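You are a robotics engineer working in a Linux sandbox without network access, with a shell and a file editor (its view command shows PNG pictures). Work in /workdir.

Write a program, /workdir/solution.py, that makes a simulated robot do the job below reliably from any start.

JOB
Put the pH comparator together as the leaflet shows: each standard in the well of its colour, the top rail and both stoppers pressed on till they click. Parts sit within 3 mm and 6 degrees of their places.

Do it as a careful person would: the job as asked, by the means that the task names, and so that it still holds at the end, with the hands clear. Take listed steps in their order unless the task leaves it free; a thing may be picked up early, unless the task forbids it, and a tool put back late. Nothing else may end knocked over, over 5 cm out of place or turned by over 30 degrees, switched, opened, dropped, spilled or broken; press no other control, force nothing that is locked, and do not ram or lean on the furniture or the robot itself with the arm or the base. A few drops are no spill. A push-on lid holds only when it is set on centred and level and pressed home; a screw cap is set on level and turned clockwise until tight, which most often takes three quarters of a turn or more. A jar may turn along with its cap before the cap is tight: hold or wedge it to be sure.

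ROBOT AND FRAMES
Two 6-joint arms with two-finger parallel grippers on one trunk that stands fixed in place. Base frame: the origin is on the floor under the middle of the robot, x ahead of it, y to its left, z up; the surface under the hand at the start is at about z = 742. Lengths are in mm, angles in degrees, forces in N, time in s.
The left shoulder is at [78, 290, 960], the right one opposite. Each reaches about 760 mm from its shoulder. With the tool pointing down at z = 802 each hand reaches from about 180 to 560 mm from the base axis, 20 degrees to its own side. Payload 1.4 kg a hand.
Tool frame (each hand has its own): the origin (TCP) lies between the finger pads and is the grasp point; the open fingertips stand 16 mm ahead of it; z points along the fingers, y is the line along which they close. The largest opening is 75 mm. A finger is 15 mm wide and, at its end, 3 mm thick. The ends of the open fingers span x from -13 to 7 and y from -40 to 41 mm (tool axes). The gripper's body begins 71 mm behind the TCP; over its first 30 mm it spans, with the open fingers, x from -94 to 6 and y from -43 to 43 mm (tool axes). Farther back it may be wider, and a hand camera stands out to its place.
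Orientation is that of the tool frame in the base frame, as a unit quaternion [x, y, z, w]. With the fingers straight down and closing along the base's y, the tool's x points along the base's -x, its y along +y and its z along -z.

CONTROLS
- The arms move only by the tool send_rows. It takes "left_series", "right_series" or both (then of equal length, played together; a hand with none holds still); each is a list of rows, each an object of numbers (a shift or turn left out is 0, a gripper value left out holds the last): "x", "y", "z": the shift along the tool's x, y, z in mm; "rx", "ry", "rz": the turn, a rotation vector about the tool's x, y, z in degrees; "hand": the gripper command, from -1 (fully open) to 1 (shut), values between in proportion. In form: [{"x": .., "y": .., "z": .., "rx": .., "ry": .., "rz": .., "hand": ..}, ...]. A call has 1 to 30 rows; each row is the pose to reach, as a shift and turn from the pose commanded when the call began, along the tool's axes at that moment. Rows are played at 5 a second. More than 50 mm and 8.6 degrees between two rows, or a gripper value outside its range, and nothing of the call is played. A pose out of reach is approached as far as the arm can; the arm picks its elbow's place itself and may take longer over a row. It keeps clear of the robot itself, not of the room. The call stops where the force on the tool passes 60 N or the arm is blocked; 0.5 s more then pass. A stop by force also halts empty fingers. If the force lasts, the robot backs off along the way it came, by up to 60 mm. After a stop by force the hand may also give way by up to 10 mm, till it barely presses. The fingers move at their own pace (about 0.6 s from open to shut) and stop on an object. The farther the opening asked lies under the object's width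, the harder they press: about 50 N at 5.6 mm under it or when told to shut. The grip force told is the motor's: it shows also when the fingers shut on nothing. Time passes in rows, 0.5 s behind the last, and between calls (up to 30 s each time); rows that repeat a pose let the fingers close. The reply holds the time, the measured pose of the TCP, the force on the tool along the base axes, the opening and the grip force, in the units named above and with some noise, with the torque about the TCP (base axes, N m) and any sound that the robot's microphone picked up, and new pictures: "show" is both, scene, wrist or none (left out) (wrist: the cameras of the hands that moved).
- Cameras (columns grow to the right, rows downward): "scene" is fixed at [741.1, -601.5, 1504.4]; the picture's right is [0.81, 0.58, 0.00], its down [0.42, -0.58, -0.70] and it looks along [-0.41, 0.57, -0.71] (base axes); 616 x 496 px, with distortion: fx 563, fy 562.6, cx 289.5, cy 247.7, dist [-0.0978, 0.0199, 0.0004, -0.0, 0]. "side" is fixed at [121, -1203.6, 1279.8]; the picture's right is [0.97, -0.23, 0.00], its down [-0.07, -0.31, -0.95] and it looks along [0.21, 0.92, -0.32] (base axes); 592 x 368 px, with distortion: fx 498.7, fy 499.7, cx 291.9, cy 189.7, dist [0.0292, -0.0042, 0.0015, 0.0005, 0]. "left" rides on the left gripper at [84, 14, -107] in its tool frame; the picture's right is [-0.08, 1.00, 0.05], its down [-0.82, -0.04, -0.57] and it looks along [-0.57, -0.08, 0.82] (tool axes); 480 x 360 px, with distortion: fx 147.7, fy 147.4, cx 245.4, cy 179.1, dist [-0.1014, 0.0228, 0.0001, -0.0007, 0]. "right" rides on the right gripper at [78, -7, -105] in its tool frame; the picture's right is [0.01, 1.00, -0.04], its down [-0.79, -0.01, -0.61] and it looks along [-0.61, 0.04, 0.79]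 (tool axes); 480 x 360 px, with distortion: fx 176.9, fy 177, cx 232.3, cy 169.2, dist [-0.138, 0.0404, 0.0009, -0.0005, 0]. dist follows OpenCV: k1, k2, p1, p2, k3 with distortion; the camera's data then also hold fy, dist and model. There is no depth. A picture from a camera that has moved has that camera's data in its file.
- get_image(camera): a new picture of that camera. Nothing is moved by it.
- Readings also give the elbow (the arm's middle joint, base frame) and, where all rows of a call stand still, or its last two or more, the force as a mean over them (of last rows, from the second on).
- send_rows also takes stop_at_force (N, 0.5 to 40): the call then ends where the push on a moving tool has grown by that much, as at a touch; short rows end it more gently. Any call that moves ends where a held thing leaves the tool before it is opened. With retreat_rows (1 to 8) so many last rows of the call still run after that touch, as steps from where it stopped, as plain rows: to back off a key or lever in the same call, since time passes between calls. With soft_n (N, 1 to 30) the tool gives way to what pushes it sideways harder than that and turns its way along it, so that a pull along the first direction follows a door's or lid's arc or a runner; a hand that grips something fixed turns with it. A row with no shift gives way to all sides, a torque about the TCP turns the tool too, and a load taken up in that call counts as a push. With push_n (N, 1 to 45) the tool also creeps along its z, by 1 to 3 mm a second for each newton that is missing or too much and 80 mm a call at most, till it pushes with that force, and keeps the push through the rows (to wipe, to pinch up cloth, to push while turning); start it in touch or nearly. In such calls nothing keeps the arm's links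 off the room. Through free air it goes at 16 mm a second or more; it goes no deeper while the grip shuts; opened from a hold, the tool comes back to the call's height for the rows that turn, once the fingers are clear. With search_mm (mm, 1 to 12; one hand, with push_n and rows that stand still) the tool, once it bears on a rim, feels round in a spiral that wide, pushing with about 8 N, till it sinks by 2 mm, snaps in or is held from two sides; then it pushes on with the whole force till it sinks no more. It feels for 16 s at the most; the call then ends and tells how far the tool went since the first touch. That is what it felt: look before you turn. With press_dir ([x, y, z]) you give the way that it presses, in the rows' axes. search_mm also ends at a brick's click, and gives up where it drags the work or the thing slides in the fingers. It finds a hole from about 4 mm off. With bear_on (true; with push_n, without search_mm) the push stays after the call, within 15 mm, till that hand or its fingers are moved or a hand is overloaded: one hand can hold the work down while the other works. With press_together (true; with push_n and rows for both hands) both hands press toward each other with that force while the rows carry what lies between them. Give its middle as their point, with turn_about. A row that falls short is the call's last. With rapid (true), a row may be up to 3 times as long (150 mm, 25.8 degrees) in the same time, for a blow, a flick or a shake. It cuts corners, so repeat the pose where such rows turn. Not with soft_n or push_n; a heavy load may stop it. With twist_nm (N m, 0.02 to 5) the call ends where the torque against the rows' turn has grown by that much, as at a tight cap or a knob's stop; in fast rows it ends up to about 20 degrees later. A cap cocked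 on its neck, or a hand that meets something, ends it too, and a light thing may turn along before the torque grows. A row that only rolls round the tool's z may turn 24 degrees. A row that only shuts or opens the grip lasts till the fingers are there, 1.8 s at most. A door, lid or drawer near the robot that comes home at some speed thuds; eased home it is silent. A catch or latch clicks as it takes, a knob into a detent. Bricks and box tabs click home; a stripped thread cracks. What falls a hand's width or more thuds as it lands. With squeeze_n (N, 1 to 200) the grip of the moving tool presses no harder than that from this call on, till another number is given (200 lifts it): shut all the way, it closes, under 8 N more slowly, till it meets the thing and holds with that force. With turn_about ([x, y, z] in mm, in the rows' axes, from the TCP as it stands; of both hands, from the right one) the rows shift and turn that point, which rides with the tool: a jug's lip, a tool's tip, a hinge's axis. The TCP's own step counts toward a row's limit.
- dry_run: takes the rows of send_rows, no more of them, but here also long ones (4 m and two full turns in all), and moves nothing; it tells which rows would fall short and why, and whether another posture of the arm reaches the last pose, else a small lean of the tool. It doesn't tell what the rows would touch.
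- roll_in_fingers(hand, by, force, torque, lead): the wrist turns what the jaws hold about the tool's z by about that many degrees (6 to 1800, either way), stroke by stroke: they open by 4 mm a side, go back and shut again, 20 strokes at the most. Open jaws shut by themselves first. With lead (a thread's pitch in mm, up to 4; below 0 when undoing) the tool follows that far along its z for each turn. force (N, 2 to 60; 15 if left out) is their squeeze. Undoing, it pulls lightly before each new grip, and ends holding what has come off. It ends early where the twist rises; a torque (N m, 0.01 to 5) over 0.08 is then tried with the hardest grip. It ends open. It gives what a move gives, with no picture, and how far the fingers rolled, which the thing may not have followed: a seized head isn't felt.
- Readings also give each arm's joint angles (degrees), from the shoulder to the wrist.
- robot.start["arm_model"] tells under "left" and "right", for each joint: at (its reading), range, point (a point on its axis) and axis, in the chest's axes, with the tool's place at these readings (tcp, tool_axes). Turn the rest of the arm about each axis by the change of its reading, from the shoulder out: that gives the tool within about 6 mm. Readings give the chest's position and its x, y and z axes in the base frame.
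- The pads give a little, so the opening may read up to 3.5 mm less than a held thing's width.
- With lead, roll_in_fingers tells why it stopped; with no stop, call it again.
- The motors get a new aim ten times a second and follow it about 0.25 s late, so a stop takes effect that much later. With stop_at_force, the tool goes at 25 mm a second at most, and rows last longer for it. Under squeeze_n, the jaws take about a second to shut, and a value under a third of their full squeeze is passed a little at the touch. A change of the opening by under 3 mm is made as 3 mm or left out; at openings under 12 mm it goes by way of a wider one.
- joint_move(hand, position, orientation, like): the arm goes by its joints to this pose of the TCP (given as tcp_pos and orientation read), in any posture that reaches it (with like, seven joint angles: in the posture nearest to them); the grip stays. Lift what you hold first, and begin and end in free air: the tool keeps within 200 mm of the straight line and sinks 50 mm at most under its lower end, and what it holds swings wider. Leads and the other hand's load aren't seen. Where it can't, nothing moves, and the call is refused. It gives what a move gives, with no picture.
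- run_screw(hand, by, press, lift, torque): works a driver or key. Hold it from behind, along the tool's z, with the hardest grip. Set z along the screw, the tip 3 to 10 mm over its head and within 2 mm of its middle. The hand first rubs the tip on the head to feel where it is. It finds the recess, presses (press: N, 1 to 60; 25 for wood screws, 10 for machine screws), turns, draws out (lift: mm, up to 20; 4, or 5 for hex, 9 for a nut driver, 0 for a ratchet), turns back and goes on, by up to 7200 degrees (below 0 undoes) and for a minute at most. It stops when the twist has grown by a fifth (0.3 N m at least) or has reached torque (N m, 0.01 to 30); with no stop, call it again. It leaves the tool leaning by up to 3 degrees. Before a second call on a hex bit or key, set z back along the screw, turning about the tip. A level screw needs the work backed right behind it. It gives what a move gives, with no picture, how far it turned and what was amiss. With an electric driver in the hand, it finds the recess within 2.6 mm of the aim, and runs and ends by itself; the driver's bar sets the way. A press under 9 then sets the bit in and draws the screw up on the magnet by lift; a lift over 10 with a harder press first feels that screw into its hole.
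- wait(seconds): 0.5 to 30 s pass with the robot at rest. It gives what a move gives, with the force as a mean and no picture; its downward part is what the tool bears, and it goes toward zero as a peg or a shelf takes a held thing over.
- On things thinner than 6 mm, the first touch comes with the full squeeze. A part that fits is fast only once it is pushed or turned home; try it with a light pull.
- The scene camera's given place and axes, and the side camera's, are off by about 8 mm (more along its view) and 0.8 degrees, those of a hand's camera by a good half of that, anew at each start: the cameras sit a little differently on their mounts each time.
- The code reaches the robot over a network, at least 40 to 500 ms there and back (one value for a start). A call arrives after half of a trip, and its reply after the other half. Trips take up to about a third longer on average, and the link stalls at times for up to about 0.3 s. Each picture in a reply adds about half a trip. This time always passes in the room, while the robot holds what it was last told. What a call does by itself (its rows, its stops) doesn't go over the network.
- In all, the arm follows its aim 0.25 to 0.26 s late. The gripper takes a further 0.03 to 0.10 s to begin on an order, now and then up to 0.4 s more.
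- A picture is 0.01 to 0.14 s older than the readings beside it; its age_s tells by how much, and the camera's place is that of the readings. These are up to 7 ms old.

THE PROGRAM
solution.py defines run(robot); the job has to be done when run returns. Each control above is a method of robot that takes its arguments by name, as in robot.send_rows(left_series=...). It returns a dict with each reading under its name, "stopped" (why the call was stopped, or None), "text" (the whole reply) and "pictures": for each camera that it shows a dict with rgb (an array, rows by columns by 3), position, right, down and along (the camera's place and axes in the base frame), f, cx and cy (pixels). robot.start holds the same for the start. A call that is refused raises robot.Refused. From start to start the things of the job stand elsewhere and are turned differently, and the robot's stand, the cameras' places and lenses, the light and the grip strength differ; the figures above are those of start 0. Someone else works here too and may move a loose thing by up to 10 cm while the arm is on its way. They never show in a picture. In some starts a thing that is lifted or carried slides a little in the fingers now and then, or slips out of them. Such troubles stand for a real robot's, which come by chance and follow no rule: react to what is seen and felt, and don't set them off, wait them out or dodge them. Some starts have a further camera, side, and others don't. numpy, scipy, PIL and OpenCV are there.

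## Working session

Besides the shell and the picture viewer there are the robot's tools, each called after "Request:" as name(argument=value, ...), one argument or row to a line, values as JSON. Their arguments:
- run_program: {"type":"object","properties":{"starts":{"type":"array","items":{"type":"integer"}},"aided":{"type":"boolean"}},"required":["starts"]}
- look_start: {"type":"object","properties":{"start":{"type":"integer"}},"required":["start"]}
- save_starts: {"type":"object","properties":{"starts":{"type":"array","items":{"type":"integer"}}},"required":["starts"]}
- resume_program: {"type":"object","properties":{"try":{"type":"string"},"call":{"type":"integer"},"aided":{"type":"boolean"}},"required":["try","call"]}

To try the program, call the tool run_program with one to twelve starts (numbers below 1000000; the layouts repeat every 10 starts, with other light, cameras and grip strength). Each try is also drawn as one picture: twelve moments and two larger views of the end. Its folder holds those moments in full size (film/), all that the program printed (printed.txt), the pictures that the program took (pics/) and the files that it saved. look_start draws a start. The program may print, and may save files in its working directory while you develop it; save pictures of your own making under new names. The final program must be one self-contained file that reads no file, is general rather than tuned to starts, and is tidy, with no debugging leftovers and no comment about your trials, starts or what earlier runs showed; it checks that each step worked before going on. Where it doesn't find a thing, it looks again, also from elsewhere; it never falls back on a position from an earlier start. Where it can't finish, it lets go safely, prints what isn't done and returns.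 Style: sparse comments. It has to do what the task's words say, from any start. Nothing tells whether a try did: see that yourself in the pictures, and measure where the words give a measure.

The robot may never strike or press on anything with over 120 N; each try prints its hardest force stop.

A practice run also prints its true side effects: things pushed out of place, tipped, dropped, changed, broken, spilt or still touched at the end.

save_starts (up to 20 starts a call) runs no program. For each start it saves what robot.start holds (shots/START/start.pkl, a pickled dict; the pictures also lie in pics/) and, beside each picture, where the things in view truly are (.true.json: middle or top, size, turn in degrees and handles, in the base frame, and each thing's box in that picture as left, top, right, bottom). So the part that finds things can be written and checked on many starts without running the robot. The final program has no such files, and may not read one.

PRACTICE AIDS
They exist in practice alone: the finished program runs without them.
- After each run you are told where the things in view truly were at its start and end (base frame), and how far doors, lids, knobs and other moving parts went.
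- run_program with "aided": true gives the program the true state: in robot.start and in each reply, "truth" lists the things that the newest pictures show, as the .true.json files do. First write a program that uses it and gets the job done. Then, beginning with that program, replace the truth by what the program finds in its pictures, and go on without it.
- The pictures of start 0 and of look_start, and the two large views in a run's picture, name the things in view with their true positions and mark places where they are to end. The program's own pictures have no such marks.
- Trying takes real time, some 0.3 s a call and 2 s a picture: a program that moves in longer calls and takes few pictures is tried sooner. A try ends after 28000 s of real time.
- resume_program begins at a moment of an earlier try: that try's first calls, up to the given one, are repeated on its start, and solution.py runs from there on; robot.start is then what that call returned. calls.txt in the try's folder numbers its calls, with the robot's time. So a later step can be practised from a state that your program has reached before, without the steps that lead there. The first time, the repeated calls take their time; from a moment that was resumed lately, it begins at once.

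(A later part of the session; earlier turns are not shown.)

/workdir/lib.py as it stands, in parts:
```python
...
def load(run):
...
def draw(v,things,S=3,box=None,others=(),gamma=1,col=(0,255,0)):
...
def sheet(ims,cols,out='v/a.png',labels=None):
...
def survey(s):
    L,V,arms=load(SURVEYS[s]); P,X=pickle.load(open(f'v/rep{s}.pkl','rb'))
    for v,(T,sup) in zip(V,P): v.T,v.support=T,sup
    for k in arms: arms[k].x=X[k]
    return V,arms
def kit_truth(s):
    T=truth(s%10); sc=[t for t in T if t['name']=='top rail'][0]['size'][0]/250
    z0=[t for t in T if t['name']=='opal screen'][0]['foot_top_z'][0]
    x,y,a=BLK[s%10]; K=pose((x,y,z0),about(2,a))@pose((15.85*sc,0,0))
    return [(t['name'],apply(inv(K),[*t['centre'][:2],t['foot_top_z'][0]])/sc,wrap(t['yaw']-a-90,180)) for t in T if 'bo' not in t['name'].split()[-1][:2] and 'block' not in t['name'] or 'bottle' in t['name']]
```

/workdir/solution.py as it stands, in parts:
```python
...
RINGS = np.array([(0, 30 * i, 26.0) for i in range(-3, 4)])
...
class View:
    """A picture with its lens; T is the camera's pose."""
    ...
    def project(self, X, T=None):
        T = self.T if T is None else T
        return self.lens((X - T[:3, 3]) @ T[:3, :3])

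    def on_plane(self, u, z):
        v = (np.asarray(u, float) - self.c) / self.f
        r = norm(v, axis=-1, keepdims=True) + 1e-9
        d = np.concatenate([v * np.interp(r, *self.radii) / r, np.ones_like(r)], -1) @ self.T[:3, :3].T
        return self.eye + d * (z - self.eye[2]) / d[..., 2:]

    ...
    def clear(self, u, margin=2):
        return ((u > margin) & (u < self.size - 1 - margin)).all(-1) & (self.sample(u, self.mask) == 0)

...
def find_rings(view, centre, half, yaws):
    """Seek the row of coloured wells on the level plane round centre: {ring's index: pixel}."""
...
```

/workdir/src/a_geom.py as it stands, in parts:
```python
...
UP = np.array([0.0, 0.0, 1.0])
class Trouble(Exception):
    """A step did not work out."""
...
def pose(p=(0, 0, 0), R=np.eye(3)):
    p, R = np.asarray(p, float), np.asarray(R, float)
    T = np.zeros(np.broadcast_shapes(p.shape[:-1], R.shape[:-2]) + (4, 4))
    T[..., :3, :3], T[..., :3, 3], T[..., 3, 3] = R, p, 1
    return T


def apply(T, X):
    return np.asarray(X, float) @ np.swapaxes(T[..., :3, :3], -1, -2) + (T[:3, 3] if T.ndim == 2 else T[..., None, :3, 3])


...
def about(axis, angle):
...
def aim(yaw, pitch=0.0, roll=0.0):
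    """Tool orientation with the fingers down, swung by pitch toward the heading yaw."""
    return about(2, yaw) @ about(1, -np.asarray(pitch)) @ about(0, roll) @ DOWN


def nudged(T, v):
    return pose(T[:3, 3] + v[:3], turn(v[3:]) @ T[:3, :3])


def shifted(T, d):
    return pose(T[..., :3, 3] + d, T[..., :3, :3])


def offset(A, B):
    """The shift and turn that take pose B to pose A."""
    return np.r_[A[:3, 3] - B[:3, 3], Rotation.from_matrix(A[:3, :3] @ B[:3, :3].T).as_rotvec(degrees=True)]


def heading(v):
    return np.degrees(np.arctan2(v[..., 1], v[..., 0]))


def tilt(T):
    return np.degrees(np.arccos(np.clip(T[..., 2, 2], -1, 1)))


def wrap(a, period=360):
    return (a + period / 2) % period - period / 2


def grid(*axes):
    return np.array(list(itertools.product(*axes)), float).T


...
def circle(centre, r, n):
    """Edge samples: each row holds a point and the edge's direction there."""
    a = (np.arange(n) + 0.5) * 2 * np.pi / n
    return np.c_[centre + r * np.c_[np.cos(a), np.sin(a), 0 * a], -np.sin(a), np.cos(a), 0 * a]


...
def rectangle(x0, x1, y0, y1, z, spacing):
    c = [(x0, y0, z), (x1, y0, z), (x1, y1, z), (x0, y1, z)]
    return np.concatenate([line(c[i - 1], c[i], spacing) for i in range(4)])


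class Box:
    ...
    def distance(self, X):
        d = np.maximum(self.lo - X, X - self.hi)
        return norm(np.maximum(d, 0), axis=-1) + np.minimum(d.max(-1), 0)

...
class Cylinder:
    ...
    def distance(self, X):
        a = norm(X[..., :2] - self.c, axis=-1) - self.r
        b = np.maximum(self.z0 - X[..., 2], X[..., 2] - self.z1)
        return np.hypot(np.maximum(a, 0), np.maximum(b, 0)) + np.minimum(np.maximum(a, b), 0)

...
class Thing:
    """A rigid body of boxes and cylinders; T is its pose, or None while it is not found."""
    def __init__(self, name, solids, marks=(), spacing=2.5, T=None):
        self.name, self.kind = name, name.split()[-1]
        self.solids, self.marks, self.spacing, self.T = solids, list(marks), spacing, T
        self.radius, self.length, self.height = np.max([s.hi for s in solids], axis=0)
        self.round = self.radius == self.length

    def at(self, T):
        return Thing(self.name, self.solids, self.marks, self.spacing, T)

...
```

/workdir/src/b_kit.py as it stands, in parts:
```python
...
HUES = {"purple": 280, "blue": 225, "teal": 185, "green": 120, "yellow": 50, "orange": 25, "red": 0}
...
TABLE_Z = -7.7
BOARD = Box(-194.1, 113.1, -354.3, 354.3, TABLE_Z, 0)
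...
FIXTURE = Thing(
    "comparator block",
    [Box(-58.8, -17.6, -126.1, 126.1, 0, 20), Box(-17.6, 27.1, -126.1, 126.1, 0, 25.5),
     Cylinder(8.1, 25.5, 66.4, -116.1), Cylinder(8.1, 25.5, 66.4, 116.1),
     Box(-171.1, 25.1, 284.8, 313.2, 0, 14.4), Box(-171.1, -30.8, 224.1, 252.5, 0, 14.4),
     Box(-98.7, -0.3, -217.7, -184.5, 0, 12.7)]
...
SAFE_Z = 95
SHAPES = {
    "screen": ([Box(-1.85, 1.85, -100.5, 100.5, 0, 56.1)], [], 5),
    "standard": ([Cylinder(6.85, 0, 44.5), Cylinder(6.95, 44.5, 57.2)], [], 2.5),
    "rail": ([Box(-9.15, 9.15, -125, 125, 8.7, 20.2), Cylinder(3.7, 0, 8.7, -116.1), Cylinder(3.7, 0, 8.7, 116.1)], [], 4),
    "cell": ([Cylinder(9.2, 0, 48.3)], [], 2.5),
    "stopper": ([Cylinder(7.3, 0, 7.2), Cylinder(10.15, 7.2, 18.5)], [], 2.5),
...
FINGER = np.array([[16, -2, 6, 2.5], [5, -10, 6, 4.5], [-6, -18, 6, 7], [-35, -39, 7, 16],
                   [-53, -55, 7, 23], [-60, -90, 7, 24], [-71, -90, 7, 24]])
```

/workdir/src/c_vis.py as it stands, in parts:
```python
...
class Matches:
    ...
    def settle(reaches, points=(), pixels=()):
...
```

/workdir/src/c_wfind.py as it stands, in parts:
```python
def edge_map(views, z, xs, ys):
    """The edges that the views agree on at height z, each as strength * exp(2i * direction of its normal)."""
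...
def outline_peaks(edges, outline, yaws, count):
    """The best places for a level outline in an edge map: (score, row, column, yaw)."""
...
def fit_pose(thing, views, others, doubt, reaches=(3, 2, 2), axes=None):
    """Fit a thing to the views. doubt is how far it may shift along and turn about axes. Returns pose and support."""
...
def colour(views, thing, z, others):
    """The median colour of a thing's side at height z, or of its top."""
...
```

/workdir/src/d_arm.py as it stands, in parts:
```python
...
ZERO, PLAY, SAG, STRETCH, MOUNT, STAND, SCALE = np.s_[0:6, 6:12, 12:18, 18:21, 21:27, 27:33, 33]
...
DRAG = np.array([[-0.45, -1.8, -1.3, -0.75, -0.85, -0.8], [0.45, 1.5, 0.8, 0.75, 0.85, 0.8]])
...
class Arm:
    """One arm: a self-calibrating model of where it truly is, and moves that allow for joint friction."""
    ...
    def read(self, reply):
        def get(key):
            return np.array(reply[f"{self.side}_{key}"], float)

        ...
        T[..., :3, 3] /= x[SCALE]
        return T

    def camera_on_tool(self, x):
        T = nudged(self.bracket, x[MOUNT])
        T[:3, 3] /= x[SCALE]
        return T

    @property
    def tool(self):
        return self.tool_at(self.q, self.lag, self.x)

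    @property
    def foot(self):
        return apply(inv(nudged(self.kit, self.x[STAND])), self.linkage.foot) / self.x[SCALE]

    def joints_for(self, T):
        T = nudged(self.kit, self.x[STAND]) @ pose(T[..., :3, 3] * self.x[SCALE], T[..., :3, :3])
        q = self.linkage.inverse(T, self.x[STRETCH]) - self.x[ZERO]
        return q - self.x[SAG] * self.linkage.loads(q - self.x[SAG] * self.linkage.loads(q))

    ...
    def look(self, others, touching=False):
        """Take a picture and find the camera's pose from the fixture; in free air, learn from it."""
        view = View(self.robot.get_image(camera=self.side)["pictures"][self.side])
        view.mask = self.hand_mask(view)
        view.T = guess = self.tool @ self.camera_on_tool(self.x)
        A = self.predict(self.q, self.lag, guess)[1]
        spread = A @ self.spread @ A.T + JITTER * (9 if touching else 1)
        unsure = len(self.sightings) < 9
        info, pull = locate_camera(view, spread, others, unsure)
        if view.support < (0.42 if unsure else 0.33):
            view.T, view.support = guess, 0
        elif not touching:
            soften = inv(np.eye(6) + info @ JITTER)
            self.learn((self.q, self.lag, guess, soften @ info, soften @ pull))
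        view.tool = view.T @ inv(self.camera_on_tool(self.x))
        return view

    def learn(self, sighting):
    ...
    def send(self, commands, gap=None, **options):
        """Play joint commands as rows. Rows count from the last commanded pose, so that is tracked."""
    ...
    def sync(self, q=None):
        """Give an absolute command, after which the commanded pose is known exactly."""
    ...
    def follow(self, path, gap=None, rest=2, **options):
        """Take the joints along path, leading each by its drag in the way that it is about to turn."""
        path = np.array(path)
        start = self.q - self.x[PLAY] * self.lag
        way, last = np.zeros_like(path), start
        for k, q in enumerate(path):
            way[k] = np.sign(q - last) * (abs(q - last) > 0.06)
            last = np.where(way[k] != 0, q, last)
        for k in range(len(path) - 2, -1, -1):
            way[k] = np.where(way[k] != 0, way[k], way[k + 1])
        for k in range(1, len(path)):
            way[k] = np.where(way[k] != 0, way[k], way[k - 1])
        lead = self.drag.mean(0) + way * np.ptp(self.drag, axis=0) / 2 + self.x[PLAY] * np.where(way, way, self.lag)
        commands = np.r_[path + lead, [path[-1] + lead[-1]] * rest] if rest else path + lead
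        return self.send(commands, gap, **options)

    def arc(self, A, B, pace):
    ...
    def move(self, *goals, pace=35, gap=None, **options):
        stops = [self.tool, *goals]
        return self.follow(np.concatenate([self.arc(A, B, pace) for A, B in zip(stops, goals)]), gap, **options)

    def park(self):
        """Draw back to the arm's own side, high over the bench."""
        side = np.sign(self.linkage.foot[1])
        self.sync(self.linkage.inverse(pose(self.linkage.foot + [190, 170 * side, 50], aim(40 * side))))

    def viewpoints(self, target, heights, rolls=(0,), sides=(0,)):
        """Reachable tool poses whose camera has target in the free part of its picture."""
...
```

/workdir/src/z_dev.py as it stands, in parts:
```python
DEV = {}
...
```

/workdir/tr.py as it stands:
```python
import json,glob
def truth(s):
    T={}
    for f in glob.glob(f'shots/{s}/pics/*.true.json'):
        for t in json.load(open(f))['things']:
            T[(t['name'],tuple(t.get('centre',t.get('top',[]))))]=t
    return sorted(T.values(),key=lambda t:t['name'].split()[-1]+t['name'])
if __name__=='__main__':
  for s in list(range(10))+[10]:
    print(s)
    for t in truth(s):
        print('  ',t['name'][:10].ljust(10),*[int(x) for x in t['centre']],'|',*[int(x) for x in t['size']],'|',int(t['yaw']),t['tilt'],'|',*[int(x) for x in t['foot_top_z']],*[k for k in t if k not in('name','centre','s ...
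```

```bash
cd /workdir && sed -i 's/^HUES = .*/HUES = {"purple": 279, "blue": 227, "teal": 180, "green": 117, "yellow": 49, "orange": 20, "red": 358}/' src/b_kit.py && cat > src/e_plan.py <<'E'
# ---------------------------------------------------------------- planning

# For each kind: the height that the fingers reach down from, and how deep under it they may pinch.
PINCHES = {"screen": (56, (12,)), "standard": (57, (7, 9.5)), "rail": (20.2, (5.5,)), "cell": (48.3, (7, 10)),
           "stopper": (18.5, (5.3,)), "bottle": (36.6, (6.5,))}


def floor_at(p):
    return np.where(BOARD.distance(np.asarray(p) * [1, 1, 0] - UP) < 0, 0.0, TABLE_Z)


def hand_points(arm, gap):
    points = []
    for z in (16, 11, 5, -1, -7, -15, -25, -35, -45, -53, -60):
        x0, x1, thick = (np.interp(-z, -FINGER[:, 0], FINGER[:, k]) for k in (1, 2, 3))
        ys = np.outer((-1, 1), (gap / 2, gap / 2 + thick)).ravel()
        points.append(grid(np.linspace(x0, x1, 2 + int((x1 - x0) / 9)), ys, (z,)).T)
    points += [grid(np.linspace(-94, 7, 8), np.linspace(-45, 45, 7), (-65,)).T, grid((-94, 7), (-45, 0, 45), (-101,)).T,
               grid((-75, -13), (-30, 30), (-140, -200)).T, grid((25, 45), (-12, 12), (-100,)).T,
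               grid(*[(-15, 0, 15)] * 3).T + arm.bracket[:3, 3] + [6, 0, -6]]
    return np.concatenate(points) / arm.x[SCALE]


def clearance(X, things):
    """For each set of points, the least distance to the things, the bench and the leaflet behind it."""
    d = np.minimum(X[..., 2] - TABLE_Z, 0.85 * (165 + 0.6 * X[..., 2] - X[..., 0]))
    low = X[..., 2] < SAFE_Z + 10
    if low.any():
        P = X[low]
        middle, span = P.mean(0), norm(P - P.mean(0), axis=1).max() + 20
        d[low] = np.min([d[low], BOARD.distance(P)] + [t.distance(P) for t in things if t.distance(middle) < span], axis=0)
    return d.min(-1)


def grips(part):
    """Tool poses in the part's frame, and what each costs."""
    top, depths = PINCHES[part.kind]
    pitch, depth, along = grid((-20, -10, 0, 8, 15, 21, 27, 33, 39, 45, 50), depths,
                               (0,) if part.round else range(-90, 91, 15))
    R = aim(90 + 0 * pitch, pitch)
    pinch = np.c_[2 - 0.364 * depth, 0 * depth, 16 - depth]
    T = pose(np.c_[0 * along, along, top - depth] - (R @ pinch[..., None])[..., 0], R)
    return T, ((pitch - 15) / 15) ** 2 + 0.3 * (max(depths) - depth) + (along / 30) ** 2


def turns(part):
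    """The turns that leave a part as it is."""
    return pose(R=about(2, np.arange(0, 360, 10 if part.round else 180)))


def stances(arm, part, holds, things, margins):
    """For each hold on the part as it stands: the cost, tool pose and opening of the best way round."""
    T = part.T @ turns(part)[:, None] @ holds
    q = arm.joints_for(T)
    room = arm.linkage.room(q)
    room = np.minimum(room, arm.room(shifted(T, UP * max(25, 75 - part.T[2, 3]))) + 1.5)
    ok = room > 3
    cost = np.full((len(margins), *room.shape), np.inf)
    for k, margin in enumerate(margins):
        free = margin if things is None else clearance(apply(T[ok], hand_points(arm, 2 * (part.radius + margin))), things)
        tight = 30 / np.maximum(np.minimum(free, margin + 3), 1e-3) ** 2 + 15 / margin ** 2
        cost[k, ok] = np.where(free > 0.8, tight + (8 / room[ok]) ** 2 + (q[ok][:, 5] / 90) ** 2, np.inf)
    k, i = np.divmod(cost.reshape(-1, len(holds)).argmin(0), len(T))
    j = np.arange(len(holds))
    return cost[k, i, j], T[i, j], 2 * (part.radius + np.take(margins, k)) * arm.x[SCALE]


def best_carry(arms, part, goal, things):
    """The cheapest way for one of the arms to take a part to goal: cost, arm, tool pose, opening."""
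    holds, price = grips(part)
    ways = []
    for arm in arms:
        cost, T, gap = stances(arm, part, holds, things, (3, 5, 8))
        cost = cost + price + stances(arm, part.at(goal), holds, things, (3,))[0]
        k = cost.argmin()
        ways.append((cost[k], arm, T[k], gap[k]))
    return min(ways, key=lambda way: way[0])


E
cat > t.py <<'E'
from lib import *
from multiprocessing import Pool
import time
def one(s):
    V,arms=survey(s); KT=kit_truth(s); t0=time.time()
    P=[Thing(n,*SHAPES[n.split()[-1]],pose(p,about(2,a))) for n,p,a in KT]; out=[]
    for kind in SHAPES:
        for k,p in enumerate([p for p in P if p.kind==kind]):
            g={'screen':(15.45,0,8),'rail':(0,0,57.7),'cell':(-40.3,(14.9,74.8)[k%2],5),'stopper':(-40.3,(14.9,74.8)[k%2],46),'bottle':(-40.3,-67.4,5)}.get(kind) or (0,30*list(HUES).index(p.name.split()[0])-90,8)
            c,arm,T,gap=best_carry(arms.values(),p,pose(g),[FIXTURE]+[t for t in P if t is not p])
            out.append(f"{p.name.split()[0 if kind=='standard' else 1][:3]}:"+(f"{arm.side[0]}{c:.0f}/p{180-tilt(T):.0f}"+('' if p.round else f"/{(inv(p.T)@T)[1,3]:.0f}") if c<1e9 else 'NO')); p.T=pose(g)
    return s,' '.join(out),round(time.time()-t0)
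with Pool(2) as pool:
    for o in pool.map(one,range(10)): print(*o)
E
export OMP_NUM_THREADS=1; time python3 t.py
```

```text
0 scr:r5/p21/4 blu:l5/p33 gre:l4/p21 ora:l4/p21 pur:r6/p27 red:l5/p21 tea:l4/p27 yel:l4/p21 rai:r8/p8/-1 cel:r3/p15 cel:r3/p15 sto:r4/p15 sto:r4/p15 bot:r3/p15 8
1 scr:NO blu:l6/p39 gre:l5/p33 ora:l4/p27 pur:l9/p45 red:l7/p27 tea:l5/p33 yel:l4/p27 rai:l23/p20/79 cel:l5/p33 cel:r9/p50 sto:r8/p39 sto:r10/p45 bot:r5/p33 4
2 scr:NO blu:r6/p39 gre:r6/p39 ora:r4/p27 pur:r6/p21 red:r11/p50 tea:r4/p27 yel:l20/p50 rai:NO cel:r3/p15 cel:r3/p21 sto:r5/p15 sto:r5/p21 bot:r3/p21 5
3 scr:NO blu:l11/p50 gre:l7/p45 ora:l6/p39 pur:NO red:l7/p33 tea:l9/p50 yel:l6/p39 rai:NO cel:r5/p33 cel:r7/p45 sto:r6/p33 sto:l5/p27 bot:r4/p27 4
4 scr:l7/p39/34 blu:l4/p27 gre:l4/p21 ora:l4/p21 pur:l7/p33 red:l6/p21 tea:r4/p27 yel:l4/p21 rai:l9/p0/45 cel:r3/p15 cel:r3/p21 sto:r4/p15 sto:r4/p15 bot:r3/p21 7
5 scr:r14/p50/20 blu:r8/p45 gre:r5/p33 ora:l4/p27 pur:r6/p33 red:l6/p27 tea:r4/p21 yel:l5/p33 rai:r12/p10/17 cel:r3/p15 cel:r3/p21 sto:r4/p15 sto:r5/p15 bot:r3/p15 6
6 scr:l7/p39/34 blu:l5/p33 gre:l4/p21 ora:l4/p21 pur:r7/p33 red:l5/p21 tea:l4/p27 yel:l4/p21 rai:r9/p0/30 cel:r3/p15 cel:r3/p21 sto:r5/p15 sto:r5/p21 bot:r3/p15 6
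7 scr:r5/p21/4 blu:r3/p21 gre:r4/p21 ora:r5/p33 pur:r7/p33 red:r6/p27 tea:r9/p50 yel:r7/p45 rai:r9/p0/-15 cel:r3/p15 cel:r3/p15 sto:r4/p15 sto:r4/p15 bot:r3/p15 5
8 scr:r5/p15/-3 blu:l5/p33 gre:r4/p27 ora:l4/p21 pur:r8/p39 red:l6/p21 tea:l5/p33 yel:l4/p21 rai:r10/p0/-15 cel:r3/p15 cel:r3/p15 sto:r4/p15 sto:l4/p15 bot:r3/p15 7
9 scr:NO blu:r4/p27 gre:r3/p21 ora:r4/p27 pur:r7/p39 red:r10/p50 tea:NO yel:r6/p39 rai:r14/p20/4 cel:r3/p15 cel:r3/p21 sto:r4/p15 sto:r5/p15 bot:r3/p15 4
real	0m32.613s
user	0m55.027s
sys	0m0.849s
```

```bash
cd /workdir && python3 - <<'E'
s=open('src/d_arm.py').read()
s=s.replace('''        commands = np.r_[path + lead, [path[-1] + lead[-1]] * rest] if rest else path + lead
        return self.send(commands, gap, **options)
''','''        reply = self.send(np.pad(path + lead, ((0, rest), (0, 0)), "edge"), gap, **options)
        if self.synced and not options:
            trail = np.clip((path[-1] + lead[-1] - self.q) / DRAG, 0.5, 1.7) * DRAG
            self.drag = np.where(way[-1] * DRAG > 0, 0.3 * self.drag + 0.7 * trail, self.drag)
        return reply
''')
s=s.replace('''        view.tool = view.T @ inv(self.camera_on_tool(self.x))
''','''        view.tool = view.T @ inv(self.camera_on_tool(self.x))
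        view.error = offset(view.tool, self.tool)
''')
s=s.replace('''    def park(self):''','''    def settle(self, T, tolerance, point=(0, 0, 0), tries=5):
        """Correct the joints until a point of the tool's frame is where pose T has it."""
        for _ in range(tries):
            print('settle', (apply(T, point) - apply(self.tool, point)).round(1), (self.joints_for(T) - self.joints_for(self.tool)).round(2))
            if norm(apply(T, point) - apply(self.tool, point)) < tolerance:
                break
            self.follow(np.linspace(self.joints_for(self.tool), self.joints_for(T), 3)[1:])

    def fingers(self, gap, **options):
        row = {"hand": float(np.clip(1 - gap / 37.5, -1, 1))}
        self.read(self.robot.send_rows(**{self.side + "_series": [row] * 2}, **options))

    def hang(self, T):
        """How far the hand and its load reach below the tool's origin."""
        X = hand_points(self, self.gap)
        if self.held:
            X = np.r_[X, apply(self.grip, self.held.corners)]
        return T[2, 3] - apply(T, X)[:, 2].min()

    def travel(self, T, gap=None):
        """Go to T over the top of everything."""
        if not self.synced:
            self.sync()
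        high = [shifted(P, UP * max(0, SAFE_Z + self.hang(P) - P[2, 3])) for P in (self.tool, T)]
        return self.move(*high, T, gap=gap)

    def park(self):''')
open('src/d_arm.py','w').write(s)
s=open('src/a_geom.py').read()
s=s.replace('''        self.round = self.radius == self.length
''','''        self.round = self.radius == self.length
        self.corners = grid((-self.radius, self.radius), (-self.length, self.length), (0, self.height)).T
''')
s=s.replace('''    def at(self, T):''','''    @property
    def middle(self):
        return apply(self.T, UP * self.height / 2)

    def at(self, T):''')
open('src/a_geom.py','w').write(s)
E
rm src/x_survey.py
cat > src/f_job.py <<'E'
# ---------------------------------------------------------------- the job

# The parts in the leaflet's order: name, where its foot ends, and the height of the opening it enters.
STEPS = ([("opal screen", (15.45, 0, 8), 25.5)]
         + [(name + " standard", (0, ring[1], 8), 26) for name, ring in zip(HUES, RINGS)]
         + [("top rail", (0, 0, 57.7), 66.4)]
         + [(name + " cell", (-40.3, y, 5), 20) for name, y in (("middle", 14.9), ("outer", 74.8))]
         + [(name + " stopper", (-40.3, y, 46), 53.3) for name, y in (("middle", 14.9), ("outer", 74.8))]
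         + [("indicator bottle", (-40.3, -67.4, 5), 20)])


def hsv(rgb):
    return cv2.cvtColor(np.float32([[rgb]]), cv2.COLOR_RGB2HSV)[0, 0]


def looks_right(part, views, others):
    """Whether the colours at the part's pose are the part's own."""
    (hue, tint, light), side = (hsv(colour(views, part, share * part.height, others)) for share in (1, 0.65))
    if part.kind == "rail":
        return 0 < light < 140
    if part.kind == "bottle":
        return tint > 0.3 and abs(wrap(hue)) < 25
    if part.kind == "standard" and (side[1] < 0.33 or min(HUES, key=lambda c: abs(wrap(HUES[c] - side[0]))) not in part.name):
        return False
    return tint < 0.26 and light > 115


class Job:
    def __init__(self, robot):
        self.robot = robot
        self.arms = [Arm(robot, side) for side in ("left", "right")]
        self.parts = [Thing(name, *SHAPES[name.split()[-1]]) for name, _, _ in STEPS]
        for part, (_, seat, mouth) in zip(self.parts, STEPS):
            part.seat, part.mouth = pose(seat), mouth
        self.active = None

    def others(self, part=None):
        return [FIXTURE] + [p for p in self.parts if p is not part and p.T is not None]

    def look(self, arm, touching=False):
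        if arm.held:
            arm.held.T = arm.tool @ arm.grip
        return arm.look(self.others()[1:], touching)

    def use(self, arm):
        if self.active not in (None, arm):
            self.active.travel(self.active.tool)
            self.active.park()
        self.active = arm

    # -- finding things

    def find_block(self):
        for camera in ("scene", "side"):
            view = View(self.robot.get_image(camera=camera)["pictures"][camera])
            rings = find_rings(view, (520, 0, 772), 480, range(-40, 41, 2))
            if rings:
                X = view.on_plane(np.array(list(rings.values())), 772)
                step, middle = np.polyfit(np.array(list(rings)) - 3, X, 1)
                return pose(middle - 26 * UP, about(2, heading(step) - 90))

    def calibrate(self, arm):
        """Look at the block from postures as unlike each other as can be."""
        self.use(arm)
        T, eye, _ = arm.viewpoints(RINGS[3] - [15, 0, 0], (170, 200, 240, 280), (-25, 0, 25), (-25, 0, 25))
        far = norm(eye - RINGS[3], axis=1)
        keep = (far < max(330, far.min() + 90)) & (T[:, 2, 3] > SAFE_Z + 40)
        T, far = T[keep], far[keep]
        q = arm.joints_for(T) * [2, 1, 0.7, 1, 1.5, 0.7]
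        novelty = -far - 4 * abs(q[:, 5])
        taken, views = [], []
        while len(arm.sightings) < 8:
            if len(taken) == 16:
                raise Trouble(f"the {arm.side} hand's camera can't make out the block")
            taken.append(novelty.argmax())
            arm.move(T[taken[-1]])
            views.append(self.look(arm))
            novelty = np.min([norm(q - q[k], axis=1) for k in taken], axis=0) - 0.15 * far - 999 * (arm.room(T) < 4)
        return [view for view in views if view.support]

    def scan(self, targets, height=235):
        """Pictures of the targets, each from the arm that gets nearest over it."""
        shots = {arm: [] for arm in sorted(self.arms, key=lambda arm: arm is not self.active)}
        for target in np.array(targets, float):
            choices = []
            for arm in shots:
                T, eye, angles = arm.viewpoints(target, (height,))
                cost = norm(eye[:, :2] - target[:2], axis=1) + abs(angles[:, 0]) + 4 * abs(angles[:, 2] - 10)
                choices += [(c + 60 * (arm is not self.active), arm, t) for c, t in zip(cost, T)]
            if choices:
                _, arm, T = min(choices, key=lambda choice: choice[0])
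                shots[arm].append(T)
        views = []
        for arm, poses in shots.items():
            for T in poses:
                self.use(arm)
                arm.travel(T, gap=75)
                views.append(self.look(arm))
        return views

    def recognise(self, views, lo, hi):
        """Give poses to the parts that have none, from the views of the region between two corners."""
        xs, ys = np.arange(lo[0], hi[0]), np.arange(lo[1], hi[1])
        for kind in ("rail", "screen", "bottle", "standard", "stopper", "cell"):
            wanted = [p for p in self.parts if p.kind == kind and p.T is None]
            for _, T, near in self.candidates(wanted[0], views, xs, ys) if wanted else ():
                for part in wanted:
                    if part.T is None and self.is_free(part.at(T)) and looks_right(part.at(T), near, self.others()):
                        part.T = T

    def is_free(self, part):
        top = apply(part.T, [0, 0, 0.8 * part.height])
        return min(thing.distance(top) for thing in self.others()) > min(part.radius, 6) - 1

    def candidates(self, part, views, xs, ys):
        """Upright poses at which the views show the part's shape, the clearest first."""
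        top, found = part.solids[-1 if part.round else 0].hi, []
        outline = circle(0, top[0], 64) if part.round else rectangle(-top[0], top[0], -top[1], top[1], 0, 1)
        doubt = {"rail": (3, 5, 3, 1, 0, 2), "screen": (3, 5, 0.5, 0.3, 0, 2)}.get(part.kind, (3, 3, 0, 0, 0, 0))
        for z in (1, -5) if part.kind == "rail" else (0, TABLE_Z):
            edges = edge_map(views, z + part.height, xs, ys)
            for score, i, j, yaw in outline_peaks(edges, outline, range(0, 1 if part.round else 180, 2), 30 if part.round else 4):
                guess = part.at(pose((xs[i], ys[j], z), about(2, yaw)))
                rim = BOARD.distance(guess.middle * [1, 1, 0] - 3.8 * UP)
                if score > 0.25 and (rim < 3 if z == 0 else rim > -3 or not part.round) and self.is_free(guess):
                    near = sorted((v for v in views if v.clear(v.project(guess.middle))), key=lambda v: norm(v.eye - guess.middle))[:6]
                    T, support = fit_pose(guess, near, self.others(), doubt) if near else (None, 0)
                    found.append((score * support, T, near))
        return sorted((f for f in found if f[0] > 0.1), key=lambda f: -f[0])

    def survey(self, views=()):
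        targets = [(x, y, 20) for k, y in enumerate(range(-420, 400, 125)) for x in (30, -90, -200)[::(-1) ** k]]
        self.recognise([*views, *self.scan(targets)], (-290, -560), (170, 480))

    def prepare(self):
        for arm in self.arms:
            arm.park()
        kit = self.find_block()
        views = []
        for arm in self.arms:
            arm.kit = kit
            views += self.calibrate(arm)
        self.survey(views)

    # -- handling

    def check(self, part, view):
        """Update a standing part's pose from a close view."""
        doubt = (3, 3, 0, 0, 0, 0) if part.round else (3, 3, 0.5, 0, 0, 1)
        T, support = fit_pose(part, [view], self.others(part), doubt, (4, 3, 2, 2))
        print('check', part.name, offset(T, part.T), round(support, 2), round(view.support, 2), view.error)
        part.T = T

    def pick(self, arm, part, T, gap):
        self.use(arm)
        hold = inv(part.T) @ T
        arm.travel(shifted(T, 40 * UP), gap)
        arm.settle(shifted(T, 40 * UP), 1.5)
        view = self.look(arm)
        self.check(part, view)
        T = nudged(part.T @ hold, -view.error)
        arm.move(T, pace=15)
        arm.settle(T, 1.2)
        view = self.look(arm)
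        self.check(part, view)
        arm.fingers(0)
        print('gap', arm.gap, arm.reply['text'][-300:])
        view = self.look(arm, True)
        self.check(part, view)
        arm.held, arm.grip = part, inv(view.tool) @ part.T
        print('grip', offset(arm.grip, inv(hold)))
        arm.move(shifted(arm.tool, 30 * UP), pace=12)

    def in_hand(self, arm, view):
        part = arm.held
        part.T, support = fit_pose(part.at(view.tool @ arm.grip), [view], self.others(part), (1, 1, 1, 1, 2, 0.5), axes=view.tool)
        print('in hand', offset(inv(view.tool) @ part.T, arm.grip), round(support, 2), 'pose', part.T[:3, 3] - part.seat[:3, 3] * [1, 1, 0], np.degrees(part.T[:2, 2]), 'err', view.error, 'F', arm.force)
        arm.grip = inv(view.tool) @ part.T

E
cat > src/x_exp.py <<'E'
def main(robot):
    job = Job(robot); DEV['job'] = job
    job.prepare()
    for p in job.parts: print(p.name, None if p.T is None else p.T[:3, 3])
    for name, off in (('red', (0, 0)), ('yellow', (2, 0)), ('teal', (0, 2))):
        part = [p for p in job.parts if name in p.name][0]
        c, arm, T, gap = best_carry(job.arms, part, part.seat, job.others(part))
        job.pick(arm, part, T, gap)
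        job.in_hand(arm, job.look(arm))
        T = stances(arm, part.at(part.seat), inv(arm.grip)[None], job.others(part), (3,))[1][0]
        T = shifted(T, np.r_[off, 23])
        arm.travel(shifted(T, 30 * UP))
        arm.settle(shifted(T, 30 * UP), 1, arm.grip[:3, 3])
        arm.move(T, pace=10)
        arm.settle(T, 0.7, arm.grip[:3, 3])
        job.in_hand(arm, job.look(arm))
        down = (arm.tool[:3, :3].T @ -UP).round(3).tolist()
        arm.read(robot.send_rows(**{arm.side + '_series': [{}] * 3}, push_n=10, search_mm=4, press_dir=down))
        print(arm.reply['text']); arm.command, arm.synced = arm.reading, False
        job.in_hand(arm, job.look(arm, True))
        arm.fingers(21); arm.held = None
        job.look(arm, True)
        arm.move(shifted(arm.tool, 40 * UP), pace=12)
        job.look(arm)
E
cat > b.sh <<'E'
cd /workdir; cat src/[a-w]_*.py src/${1:-x_exp}.py src/z_dev.py > solution.py; python3 -m py_compile solution.py
E
sh b.sh
```

```text
(no output)
```

Request:
run_program(
  starts=[0],
)

```text
start 0: the program ran to its end; ended at 485 s after 178 calls; force stops 0; side effects: the hand isn't clear of pc teal; picture: runs/010_start0/film.png
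truly, at the start (base frame, mm): green standard middle [468.0, 286.0, 780.0], turned -167.0 degrees; purple standard middle [301.0, 206.0, 780.0], turned 159.0 degrees; orange standard middle [352.0, 274.0, 780.0], turned -172.0 degrees; blue standard middle [295.0, 268.0, 780.0], turned -149.0 degrees; red standard middle [417.0, 218.0, 780.0], turned 113.0 degrees; teal standard middle [407.0, 254.0, 780.0], turned 72.0 degrees; yellow standard middle [359.0, 212.0, 780.0], turned 149.0 degrees; opal screen middle [332.0, -287.0, 779.0], turned -81.0 degrees; comparator cell middle [510.0, -260.0, 775.0], turned -117.0 degrees; comparator cell middle [464.0, -303.0, 775.0], turned -138.0 degrees; indicator bottle middle [545.0, -316.0, 778.0], turned 158.0 degrees; top rail middle [342.0, -24.0, 764.0], turned -86.0 degrees; cell stopper middle [365.0, -193.0, 760.0], turned -65.0 degrees; cell stopper middle [382.0, -99.0, 760.0], turned 8.0 degrees; brown work board middle [446.0, -28.0, 755.0], turned -84.0 degrees; comparator block middle [472.0, -25.0, 785.0], turned -84.0 degrees
truly, at the end (base frame, mm): green standard middle [468.0, 286.0, 780.0], turned -167.0 degrees; purple standard middle [301.0, 206.0, 780.0], turned 159.0 degrees; orange standard middle [352.0, 274.0, 780.0], turned -172.0 degrees; blue standard middle [295.0, 268.0, 780.0], turned -149.0 degrees; red standard middle [484.0, 64.0, 788.0], turned 86.0 degrees; teal standard middle [499.0, -59.0, 788.0], turned 42.0 degrees; yellow standard middle [492.0, 2.0, 788.0], turned 129.0 degrees; opal screen middle [332.0, -287.0, 779.0], turned -81.0 degrees; comparator cell middle [510.0, -260.0, 775.0], turned -117.0 degrees; comparator cell middle [464.0, -303.0, 775.0], turned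 -138.0 degrees; indicator bottle middle [545.0, -316.0, 778.0], turned 158.0 degrees; top rail middle [342.0, -24.0, 764.0], turned -86.0 degrees; cell stopper middle [365.0, -193.0, 760.0], turned -65.0 degrees; cell stopper middle [382.0, -99.0, 760.0], turned 8.0 degrees; comparator block middle [479.0, -30.0, 785.0], turned -83.0 degrees; brown work board middle [447.0, -28.0, 755.0], turned -84.0 degrees
 cpu 37 pics 61
```

```bash
cd /workdir && cat $(ls -d runs/* | tail -1)/out.txt | cut -c1-330
```

```text
opal screen [-175.15 -237.72    0.5 ]
purple standard [-157.11  238.33   -0.  ]
blue standard [-157.18  298.85   -0.  ]
teal standard [-50.34 274.33  -0.  ]
green standard [ 11.1 299.2  -0. ]
yellow standard [-101.02  238.39    0.  ]
orange standard [-101.03  298.8    -0.  ]
red standard [-44.81 238.34  -0.  ]
top rail [-139.88   13.89    2.55]
middle cell [  -1.84 -229.82    0.  ]
outer cell [ -49.42 -265.5     0.  ]
middle stopper [-134.72 -150.94   -0.  ]
outer stopper [-108.83  -62.2    -0.  ]
indicator bottle [  25.82 -286.62    0.  ]
settle [1.5 0.3 1.3] [-0.12 -0.08 -0.2   0.01  0.03 -0.01]
settle [-0.   0.1 -0. ] [-0.06 -0.06  0.1  -0.11 -0.1  -0.02]
check red standard [-0.37 -0.34 -0.    0.   -0.    0.  ] 0.55 0.53 [-0.44 -0.51  0.34  0.05  0.03 -0.04]
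settle [-0.   0.4  0.4] [-0.05 -0.08  0.03  0.05 -0.01 -0.12]
check red standard [-0.11  0.61 -0.   -0.    0.    0.  ] 0.48 0.57 [-0.46 -0.02 -0.09  0.09  0.07 -0.09]
gap 13.6 inger_gap: 75.1
right_grip_force: 0.1
right_joint angles: [-41.4, 6.8, 0.0, 100.1, 73.2, 89.8, -0.9]
right_elbow: [97.8, -333.8, 1222.0]
left joints allow a turn about the tool's z of: [100.0, -140.0]
chest position: [-0.1, -0.0, 960.1]
chest axes: [[1.0, 0.0, 0.0], [0.0, 1.0, 0.0], [0.0, 0.0, 1.0]]
check red standard [-0.29 -0.09 -0.   -0.    0.    0.  ] 0.38 0.58 [-0.57  0.08  0.07  0.11  0.11 -0.06]
grip [-0.24  0.27 -0.64 -0.   -0.16  0.01]
in hand [-1.21 -0.09  0.68  0.2  -1.03 -0.01] 0.39 pose [-45.19 147.82  28.69] [-0.89  0.83] err [-0.14  0.5   0.17  0.05  0.06  0.04] F [ 0.3  0.1 -2.5]
settle [-0.1  0.3 -2. ] [-0.05  0.06  0.37 -0.4  -0.05  0.13]
settle [-0.3 -0.6 -1.3] [ 0.02  0.09  0.15 -0.23 -0.14  0.09]
settle [ 0.4 -0.7  2.1] [ 0.03  0.04 -0.56  0.47 -0.05 -0.11]
settle [-0.  -1.   0.5] [ 0.04  0.16 -0.41  0.27 -0.15 -0.09]
settle [-0.9  0.2 -2.2] [ 0.07  0.03  0.46 -0.34  0.05 -0.06]
settle [-1.6 -0.5 -1.2] [ 0.14  0.29 -0.26  0.34 -0.03  0.09]
settle [0.6 0.2 0.3] [-0.09  0.04 -0.13  0.05 -0.05  0.03]
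in hand [ 1.85  1.14 -0.45 -0.63  1.97  0.03] 0.42 pose [-0.17  2.71 30.86] [ 0.26 -2.23] err [0.11 0.53 0.21 0.08 0.15 0.07] F [-4.9  2.9 -0.4]
clock: 372.7
left_tcp_pos: [475.6, 71.0, 814.3]
left_orientation: [0.492, 0.859, -0.066, 0.125]
left_wrist_force: [-2.2, 0.6, 9.0]
left_mean force: [-1.37, 1.0, 7.96]
left_torque: [0.04, 0.04, 0.06]
left_finger_gap: 13.6
left_grip_force: 50.2
left_joint angles: [28.8, 47.1, 0.0, 75.6, 43.1, 82.3, -29.8]
left_elbow: [246.8, 197.1, 1139.9]
right_tcp_pos: [253.9, -471.5, 968.3]
right_orientation: [0.346, 0.938, 0.002, 0.001]
right_wrist_force: [2.8, -0.9, 1.2]
right_mean force: [2.58, -1.68, 1.08]
right_torque: [0.01, -0.01, -0.01]
right_finger_gap: 75.1
right_grip_force: 0.1
right_joint angles: [-41.4, 6.8, 0.0, 100.1, 73.2, 89.8, -0.9]
right_elbow: [97.8, -333.8, 1222.0]
left joints allow a turn about the tool's z of: [90.0, -150.0]
the left tool went since the first touch: [0.2, 0.1, -0.1]
chest position: [-0.2, -0.0, 960.1]
chest axes: [[1.0, 0.0, 0.0002], [0.0, 1.0, 0.0], [-0.0002, 0.0, 1.0]]
in hand [ 0.1  -0.09  0.    0.11  0.08 -0.01] 0.22 pose [1.14 1.4  8.23] [-1.88 -0.63] err [-3.72 -1.1   2.39 -0.06 -0.39  0.02] F [-2.2  0.6  9. ]
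settle [ 2.1 -1.4  3.2] [-0.04 -0.48 -0.23 -0.03 -0.23  0.1 ]
settle [-2.2  1.  -2.3] [-0.11  0.11  0.45 -0.14 -0.15 -0.  ]
settle [-0.6  0.1  0.2] [ 0.03 -0.1   0.07  0.07  0.04  0.08]
check yellow standard [-0.36 -0.13 -0.   -0.    0.    0.  ] 0.56 0.55 [-0.07 -0.11 -0.5   0.02  0.    0.04]
settle [ 0.2 -0.2 -0.3] [-0.02 -0.01  0.12 -0.28 -0.07  0.  ]
check yellow standard [-0.03  0.29 -0.   -0.    0.    0.  ] 0.5 0.57 [ 0.14 -0.12 -0.27 -0.02  0.01  0.02]
gap 13.6 inger_gap: 75.1
right_grip_force: 0.0
right_joint angles: [-41.4, 6.8, 0.0, 100.1, 73.2, 89.8, -0.9]
right_elbow: [97.8, -333.8, 1222.0]
left joints allow a turn about the tool's z of: [120.0, -120.0]
chest position: [-0.1, -0.0, 960.1]
chest axes: [[1.0, 0.0, 0.0], [0.0, 1.0, 0.0], [0.0, 0.0, 1.0]]
check yellow standard [ 0.08  0.27 -0.   -0.   -0.    0.  ] 0.34 0.57 [-0.04 -0.14 -0.34 -0.01 -0.01  0.  ]
grip [ 0.13  0.39  0.04  0.05 -0.04  0.02]
in hand [-1.25 -0.55  0.57  0.64 -1.16 -0.04] 0.45 pose [-101.58  208.29   29.71] [-0.5   1.08] err [-0.17 -0.64 -0.14 -0.03  0.   -0.06] F [-0.1  0.4 -2.2]
settle [ 0.8 -2.   6. ] [ 0.08 -0.74  0.03 -0.06 -0.07  0.01]
settle [-1.8  0.7  2.3] [ 0.06 -0.28 -0.03  0.53 -0.03 -0.06]
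settle [-0.6 -0.2  2. ] [ 0.02 -0.26  0.02  0.18 -0.1  -0.02]
settle [ 2.  -2.1  1.8] [ 0.1  -0.18 -0.04 -0.45  0.15 -0.09]
settle [ 0.   0.3 -2. ] [ 0.02  0.27 -0.05 -0.04  0.12  0.02]
settle [-0.1 -0.  -0.9] [-0.05  0.08  0.04 -0.08 -0.15 -0.05]
settle [-1.1 -0.4 -0.8] [ 0.08  0.07  0.04  0.03 -0.1  -0.05]
settle [-0.2  0.4 -1.1] [-0.05  0.09  0.08 -0.04 -0.09 -0.06]
settle [-0.2  0.2 -0.6] [ 0.1   0.02  0.09 -0.05  0.27  0.08]
in hand [ 0.17  0.02 -0.14 -0.1  -0.09  0.01] 0.35 pose [ 1.31 -0.79 31.85] [-0.09  0.1 ] err [-0.73 -0.74  0.04  0.12 -0.07 -0.04] F [-0.8  0.   1.5]
clock: 425.6
left_tcp_pos: [480.8, 6.3, 818.5]
left_orientation: [0.336, 0.934, -0.045, 0.114]
left_wrist_force: [-1.5, 0.4, 4.6]
left_mean force: [0.98, -0.82, 6.34]
left_torque: [-0.02, -0.02, 0.05]
left_finger_gap: 13.6
left_grip_force: 49.4
left_joint angles: [34.8, 59.4, 0.0, 51.7, 54.8, 88.4, -4.6]
left_elbow: [263.1, 159.1, 1094.1]
right_tcp_pos: [254.1, -471.2, 968.0]
right_orientation: [0.346, 0.938, 0.002, 0.0]
right_wrist_force: [0.3, -0.2, 1.0]
right_mean force: [2.54, -1.71, 0.97]
right_torque: [-0.01, 0.0, 0.04]
right_finger_gap: 75.1
right_grip_force: 0.1
right_joint angles: [-41.3, 6.8, 0.0, 100.1, 73.2, 89.8, -0.9]
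right_elbow: [98.9, -334.0, 1222.1]
left joints allow a turn about the tool's z of: [110.0, -120.0]
the left tool went since the first touch: [2.0, -1.7, -19.2]
chest position: [-0.2, -0.0, 960.1]
chest axes: [[1.0, 0.0, 0.0001], [0.0, 1.0, 0.0], [-0.0001, 0.0, 1.0]]
stopped in row 3 (left hand): it sank and bears again, or is held from two sides; the commanded pose is now the measured one
in hand [ 0.36 -0.33 -0.11  0.08  0.28 -0.  ] 0.3 pose [-0.62  0.22  8.83] [ 0.67 -0.46] err [-1.3  -0.97 -0.11  0.21  0.11 -0.13] F [-1.5  0.4  4.6]
settle [ 3.2 -2.1  4.4] [ 0.24 -0.51 -0.3  -0.2  -0.02 -0.11]
settle [-1.3 -0.6 -4.7] [ 0.11  0.93 -0.07 -0.01 -0.11 -0.07]
settle [ 0.  -0.6  0.3] [ 0.09 -0.01 -0.06  0.05 -0.01  0.03]
check teal standard [-0.84 -0.32 -0.   -0.    0.    0.  ] 0.55 0.49 [ 0.09  0.51  0.25  0.05 -0.03  0.09]
settle [ 0.4 -0.3  0. ] [-0.04 -0.12  0.3  -0.57 -0.13  0.11]
check teal standard [-0.2   0.63 -0.   -0.   -0.    0.  ] 0.52 0.5 [-0.09  0.12  0.33  0.01  0.01 -0.  ]
gap 13.6 inger_gap: 75.1
right_grip_force: 0.1
right_joint angles: [-41.3, 6.8, 0.0, 100.1, 73.2, 89.8, -0.9]
right_elbow: [98.9, -334.0, 1222.1]
left joints allow a turn about the tool's z of: [120.0, -120.0]
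chest position: [-0.1, -0.0, 960.1]
chest axes: [[1.0, 0.0, 0.0], [0.0, 1.0, 0.0], [0.0, 0.0, 1.0]]
check teal standard [ 0.96 -0.32 -0.   -0.   -0.    0.  ] 0.23 0.5 [0.01 0.18 0.45 0.02 0.03 0.01]
grip [-0.06  0.59  0.21  0.03 -0.04 -0.2 ]
in hand [-3.36 -0.17  1.63  0.04 -3.27 -0.  ] 0.47 pose [-45.71 302.78  31.49] [-3.47  1.25] err [ 0.07 -0.2   0.25 -0.01  0.02  0.02] F [-0.4 -0.3 -3.2]
settle [1.9 0.1 2.9] [-0.08 -0.13 -0.34  0.14  0.18 -0.09]
settle [ 0.3 -1.1  2.4] [ 0.07 -0.1  -0.3   0.15  0.01 -0.07]
settle [-0.2  1.2 -1.5] [-0.04 -0.08  0.46 -0.2   0.08 -0.05]
settle [-1.4  0.3 -1.5] [ 0.09 -0.12  0.53 -0.21 -0.01 -0.07]
settle [0.6 0.7 1. ] [-0.07 -0.13  0.01  0.07  0.08 -0.06]
settle [ 0.7  0.7 -3.9] [-0.1   0.27  0.38 -0.57 -0.05 -0.12]
settle [ 0.6 -1.3  1.9] [-0.01  0.25 -0.9   0.56 -0.13  0.08]
settle [-1.8  2.  -2.8] [-0.02  0.04  0.45  0.03  0.03  0.15]
settle [ 0.9  0.4 -0.2] [-0.07  0.08 -0.1  -0.    0.05 -0.08]
settle [-0.   0.2 -0.1] [ 0.02  0.02 -0.03  0.05  0.06 -0.12]
in hand [ 0.23 -0.85 -0.06  0.34  0.09 -0.02] 0.44 pose [-1.44  0.45 31.37] [0.23 0.22] err [-0.62 -0.77  0.3   0.02 -0.11 -0.02] F [-4.7  3.6 -0.7]
clock: 479.1
left_tcp_pos: [493.5, -59.7, 818.3]
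left_orientation: [0.327, 0.915, -0.093, 0.216]
left_wrist_force: [-0.2, -0.3, 4.7]
left_mean force: [-0.73, 0.26, 3.56]
left_torque: [-0.02, 0.06, 0.04]
left_finger_gap: 13.6
left_grip_force: 50.2
left_joint angles: [39.1, 58.4, 0.0, 55.9, 38.6, 88.2, 0.2]
left_elbow: [250.1, 145.1, 1098.1]
right_tcp_pos: [254.3, -471.1, 968.0]
right_orientation: [0.345, 0.939, 0.002, 0.0]
right_wrist_force: [0.1, -0.5, -0.4]
right_mean force: [0.12, 0.05, -0.18]
right_torque: [0.02, 0.01, -0.01]
right_finger_gap: 75.1
right_grip_force: 0.0
right_joint angles: [-41.3, 6.8, 0.0, 100.1, 73.1, 89.8, -0.9]
right_elbow: [98.9, -334.0, 1222.1]
left joints allow a turn about the tool's z of: [120.0, -120.0]
the left tool went since the first touch: [5.4, -4.3, -19.1]
chest position: [-0.2, -0.0, 960.1]
chest axes: [[1.0, 0.0, 0.0001], [0.0, 1.0, 0.0], [-0.0001, 0.0, 1.0]]
stopped in row 3 (left hand): it sank and bears again, or is held from two sides; the commanded pose is now the measured one
in hand [ 0.44  0.2  -0.05 -0.14  0.36  0.01] 0.28 pose [ 0.91 -8.82  7.27] [-0.99  1.66] err [-6.24 -0.84 -0.37  0.    0.29 -0.72] F [-0.2 -0.3  4.7]
```

View /workdir/runs/010_start0/film.png

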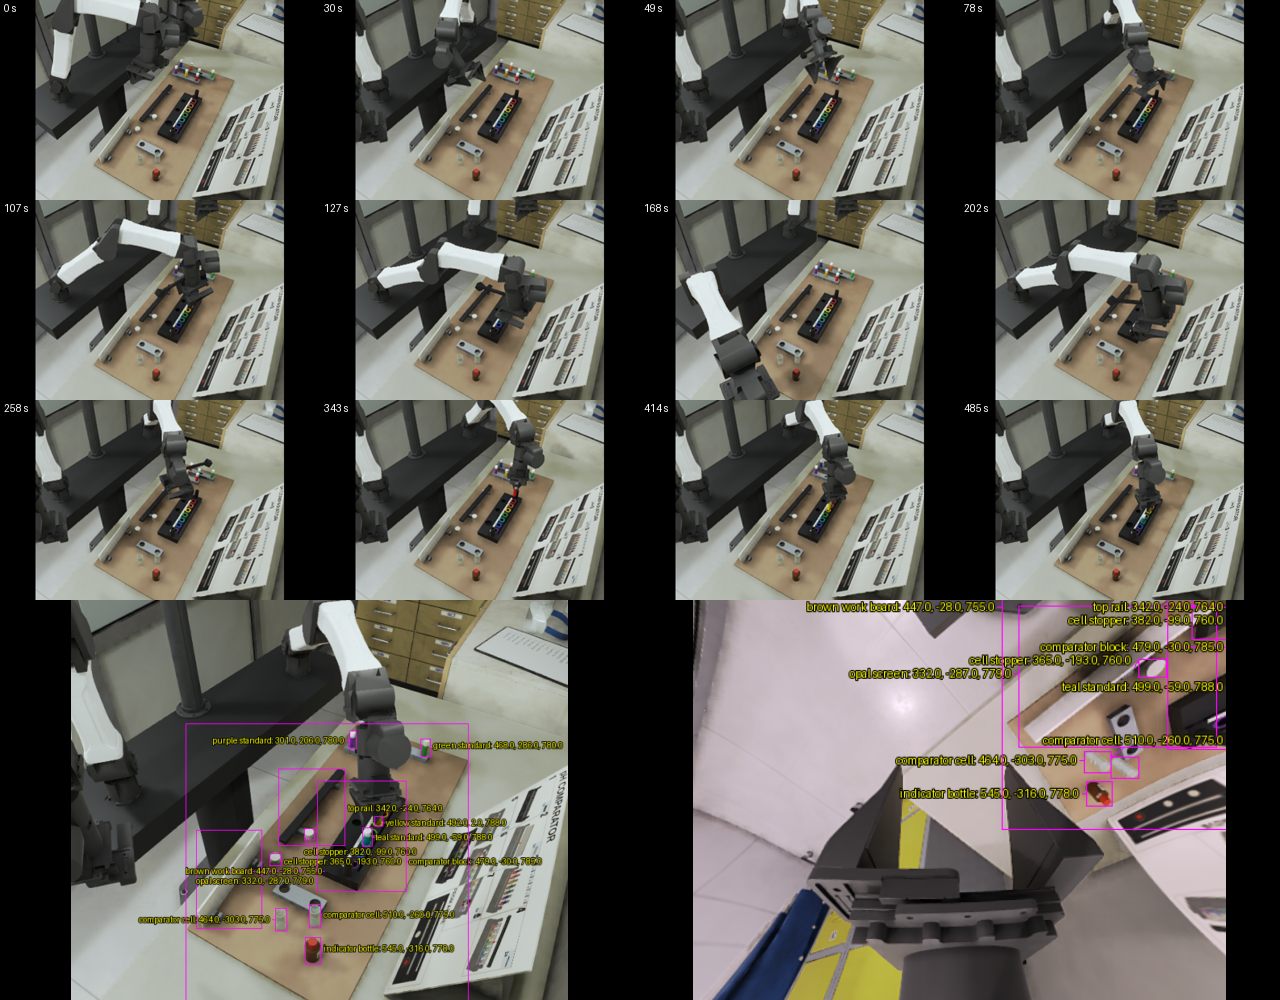

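```bash
cd /workdir && ls runs/010_start0 runs/010_start0/film; cat > t.py <<'E'
from lib import *
L,V,arms=load('runs/010_start0')
ims=[draw(v,[],2.2,(160,50,330,210)) for v in V[-8:]]
sheet(ims,4)
E
python3 t.py
```

```text
runs/010_start0:
calls.txt
film
film.png
log.pkl
out.txt
pics
printed.txt
solution.py

runs/010_start0/film:
00_0s.png
01_30s.png
02_49s.png
03_78s.png
04_107s.png
05_127s.png
06_168s.png
07_202s.png
08_258s.png
09_343s.png
10_414s.png
11_485s.png
```

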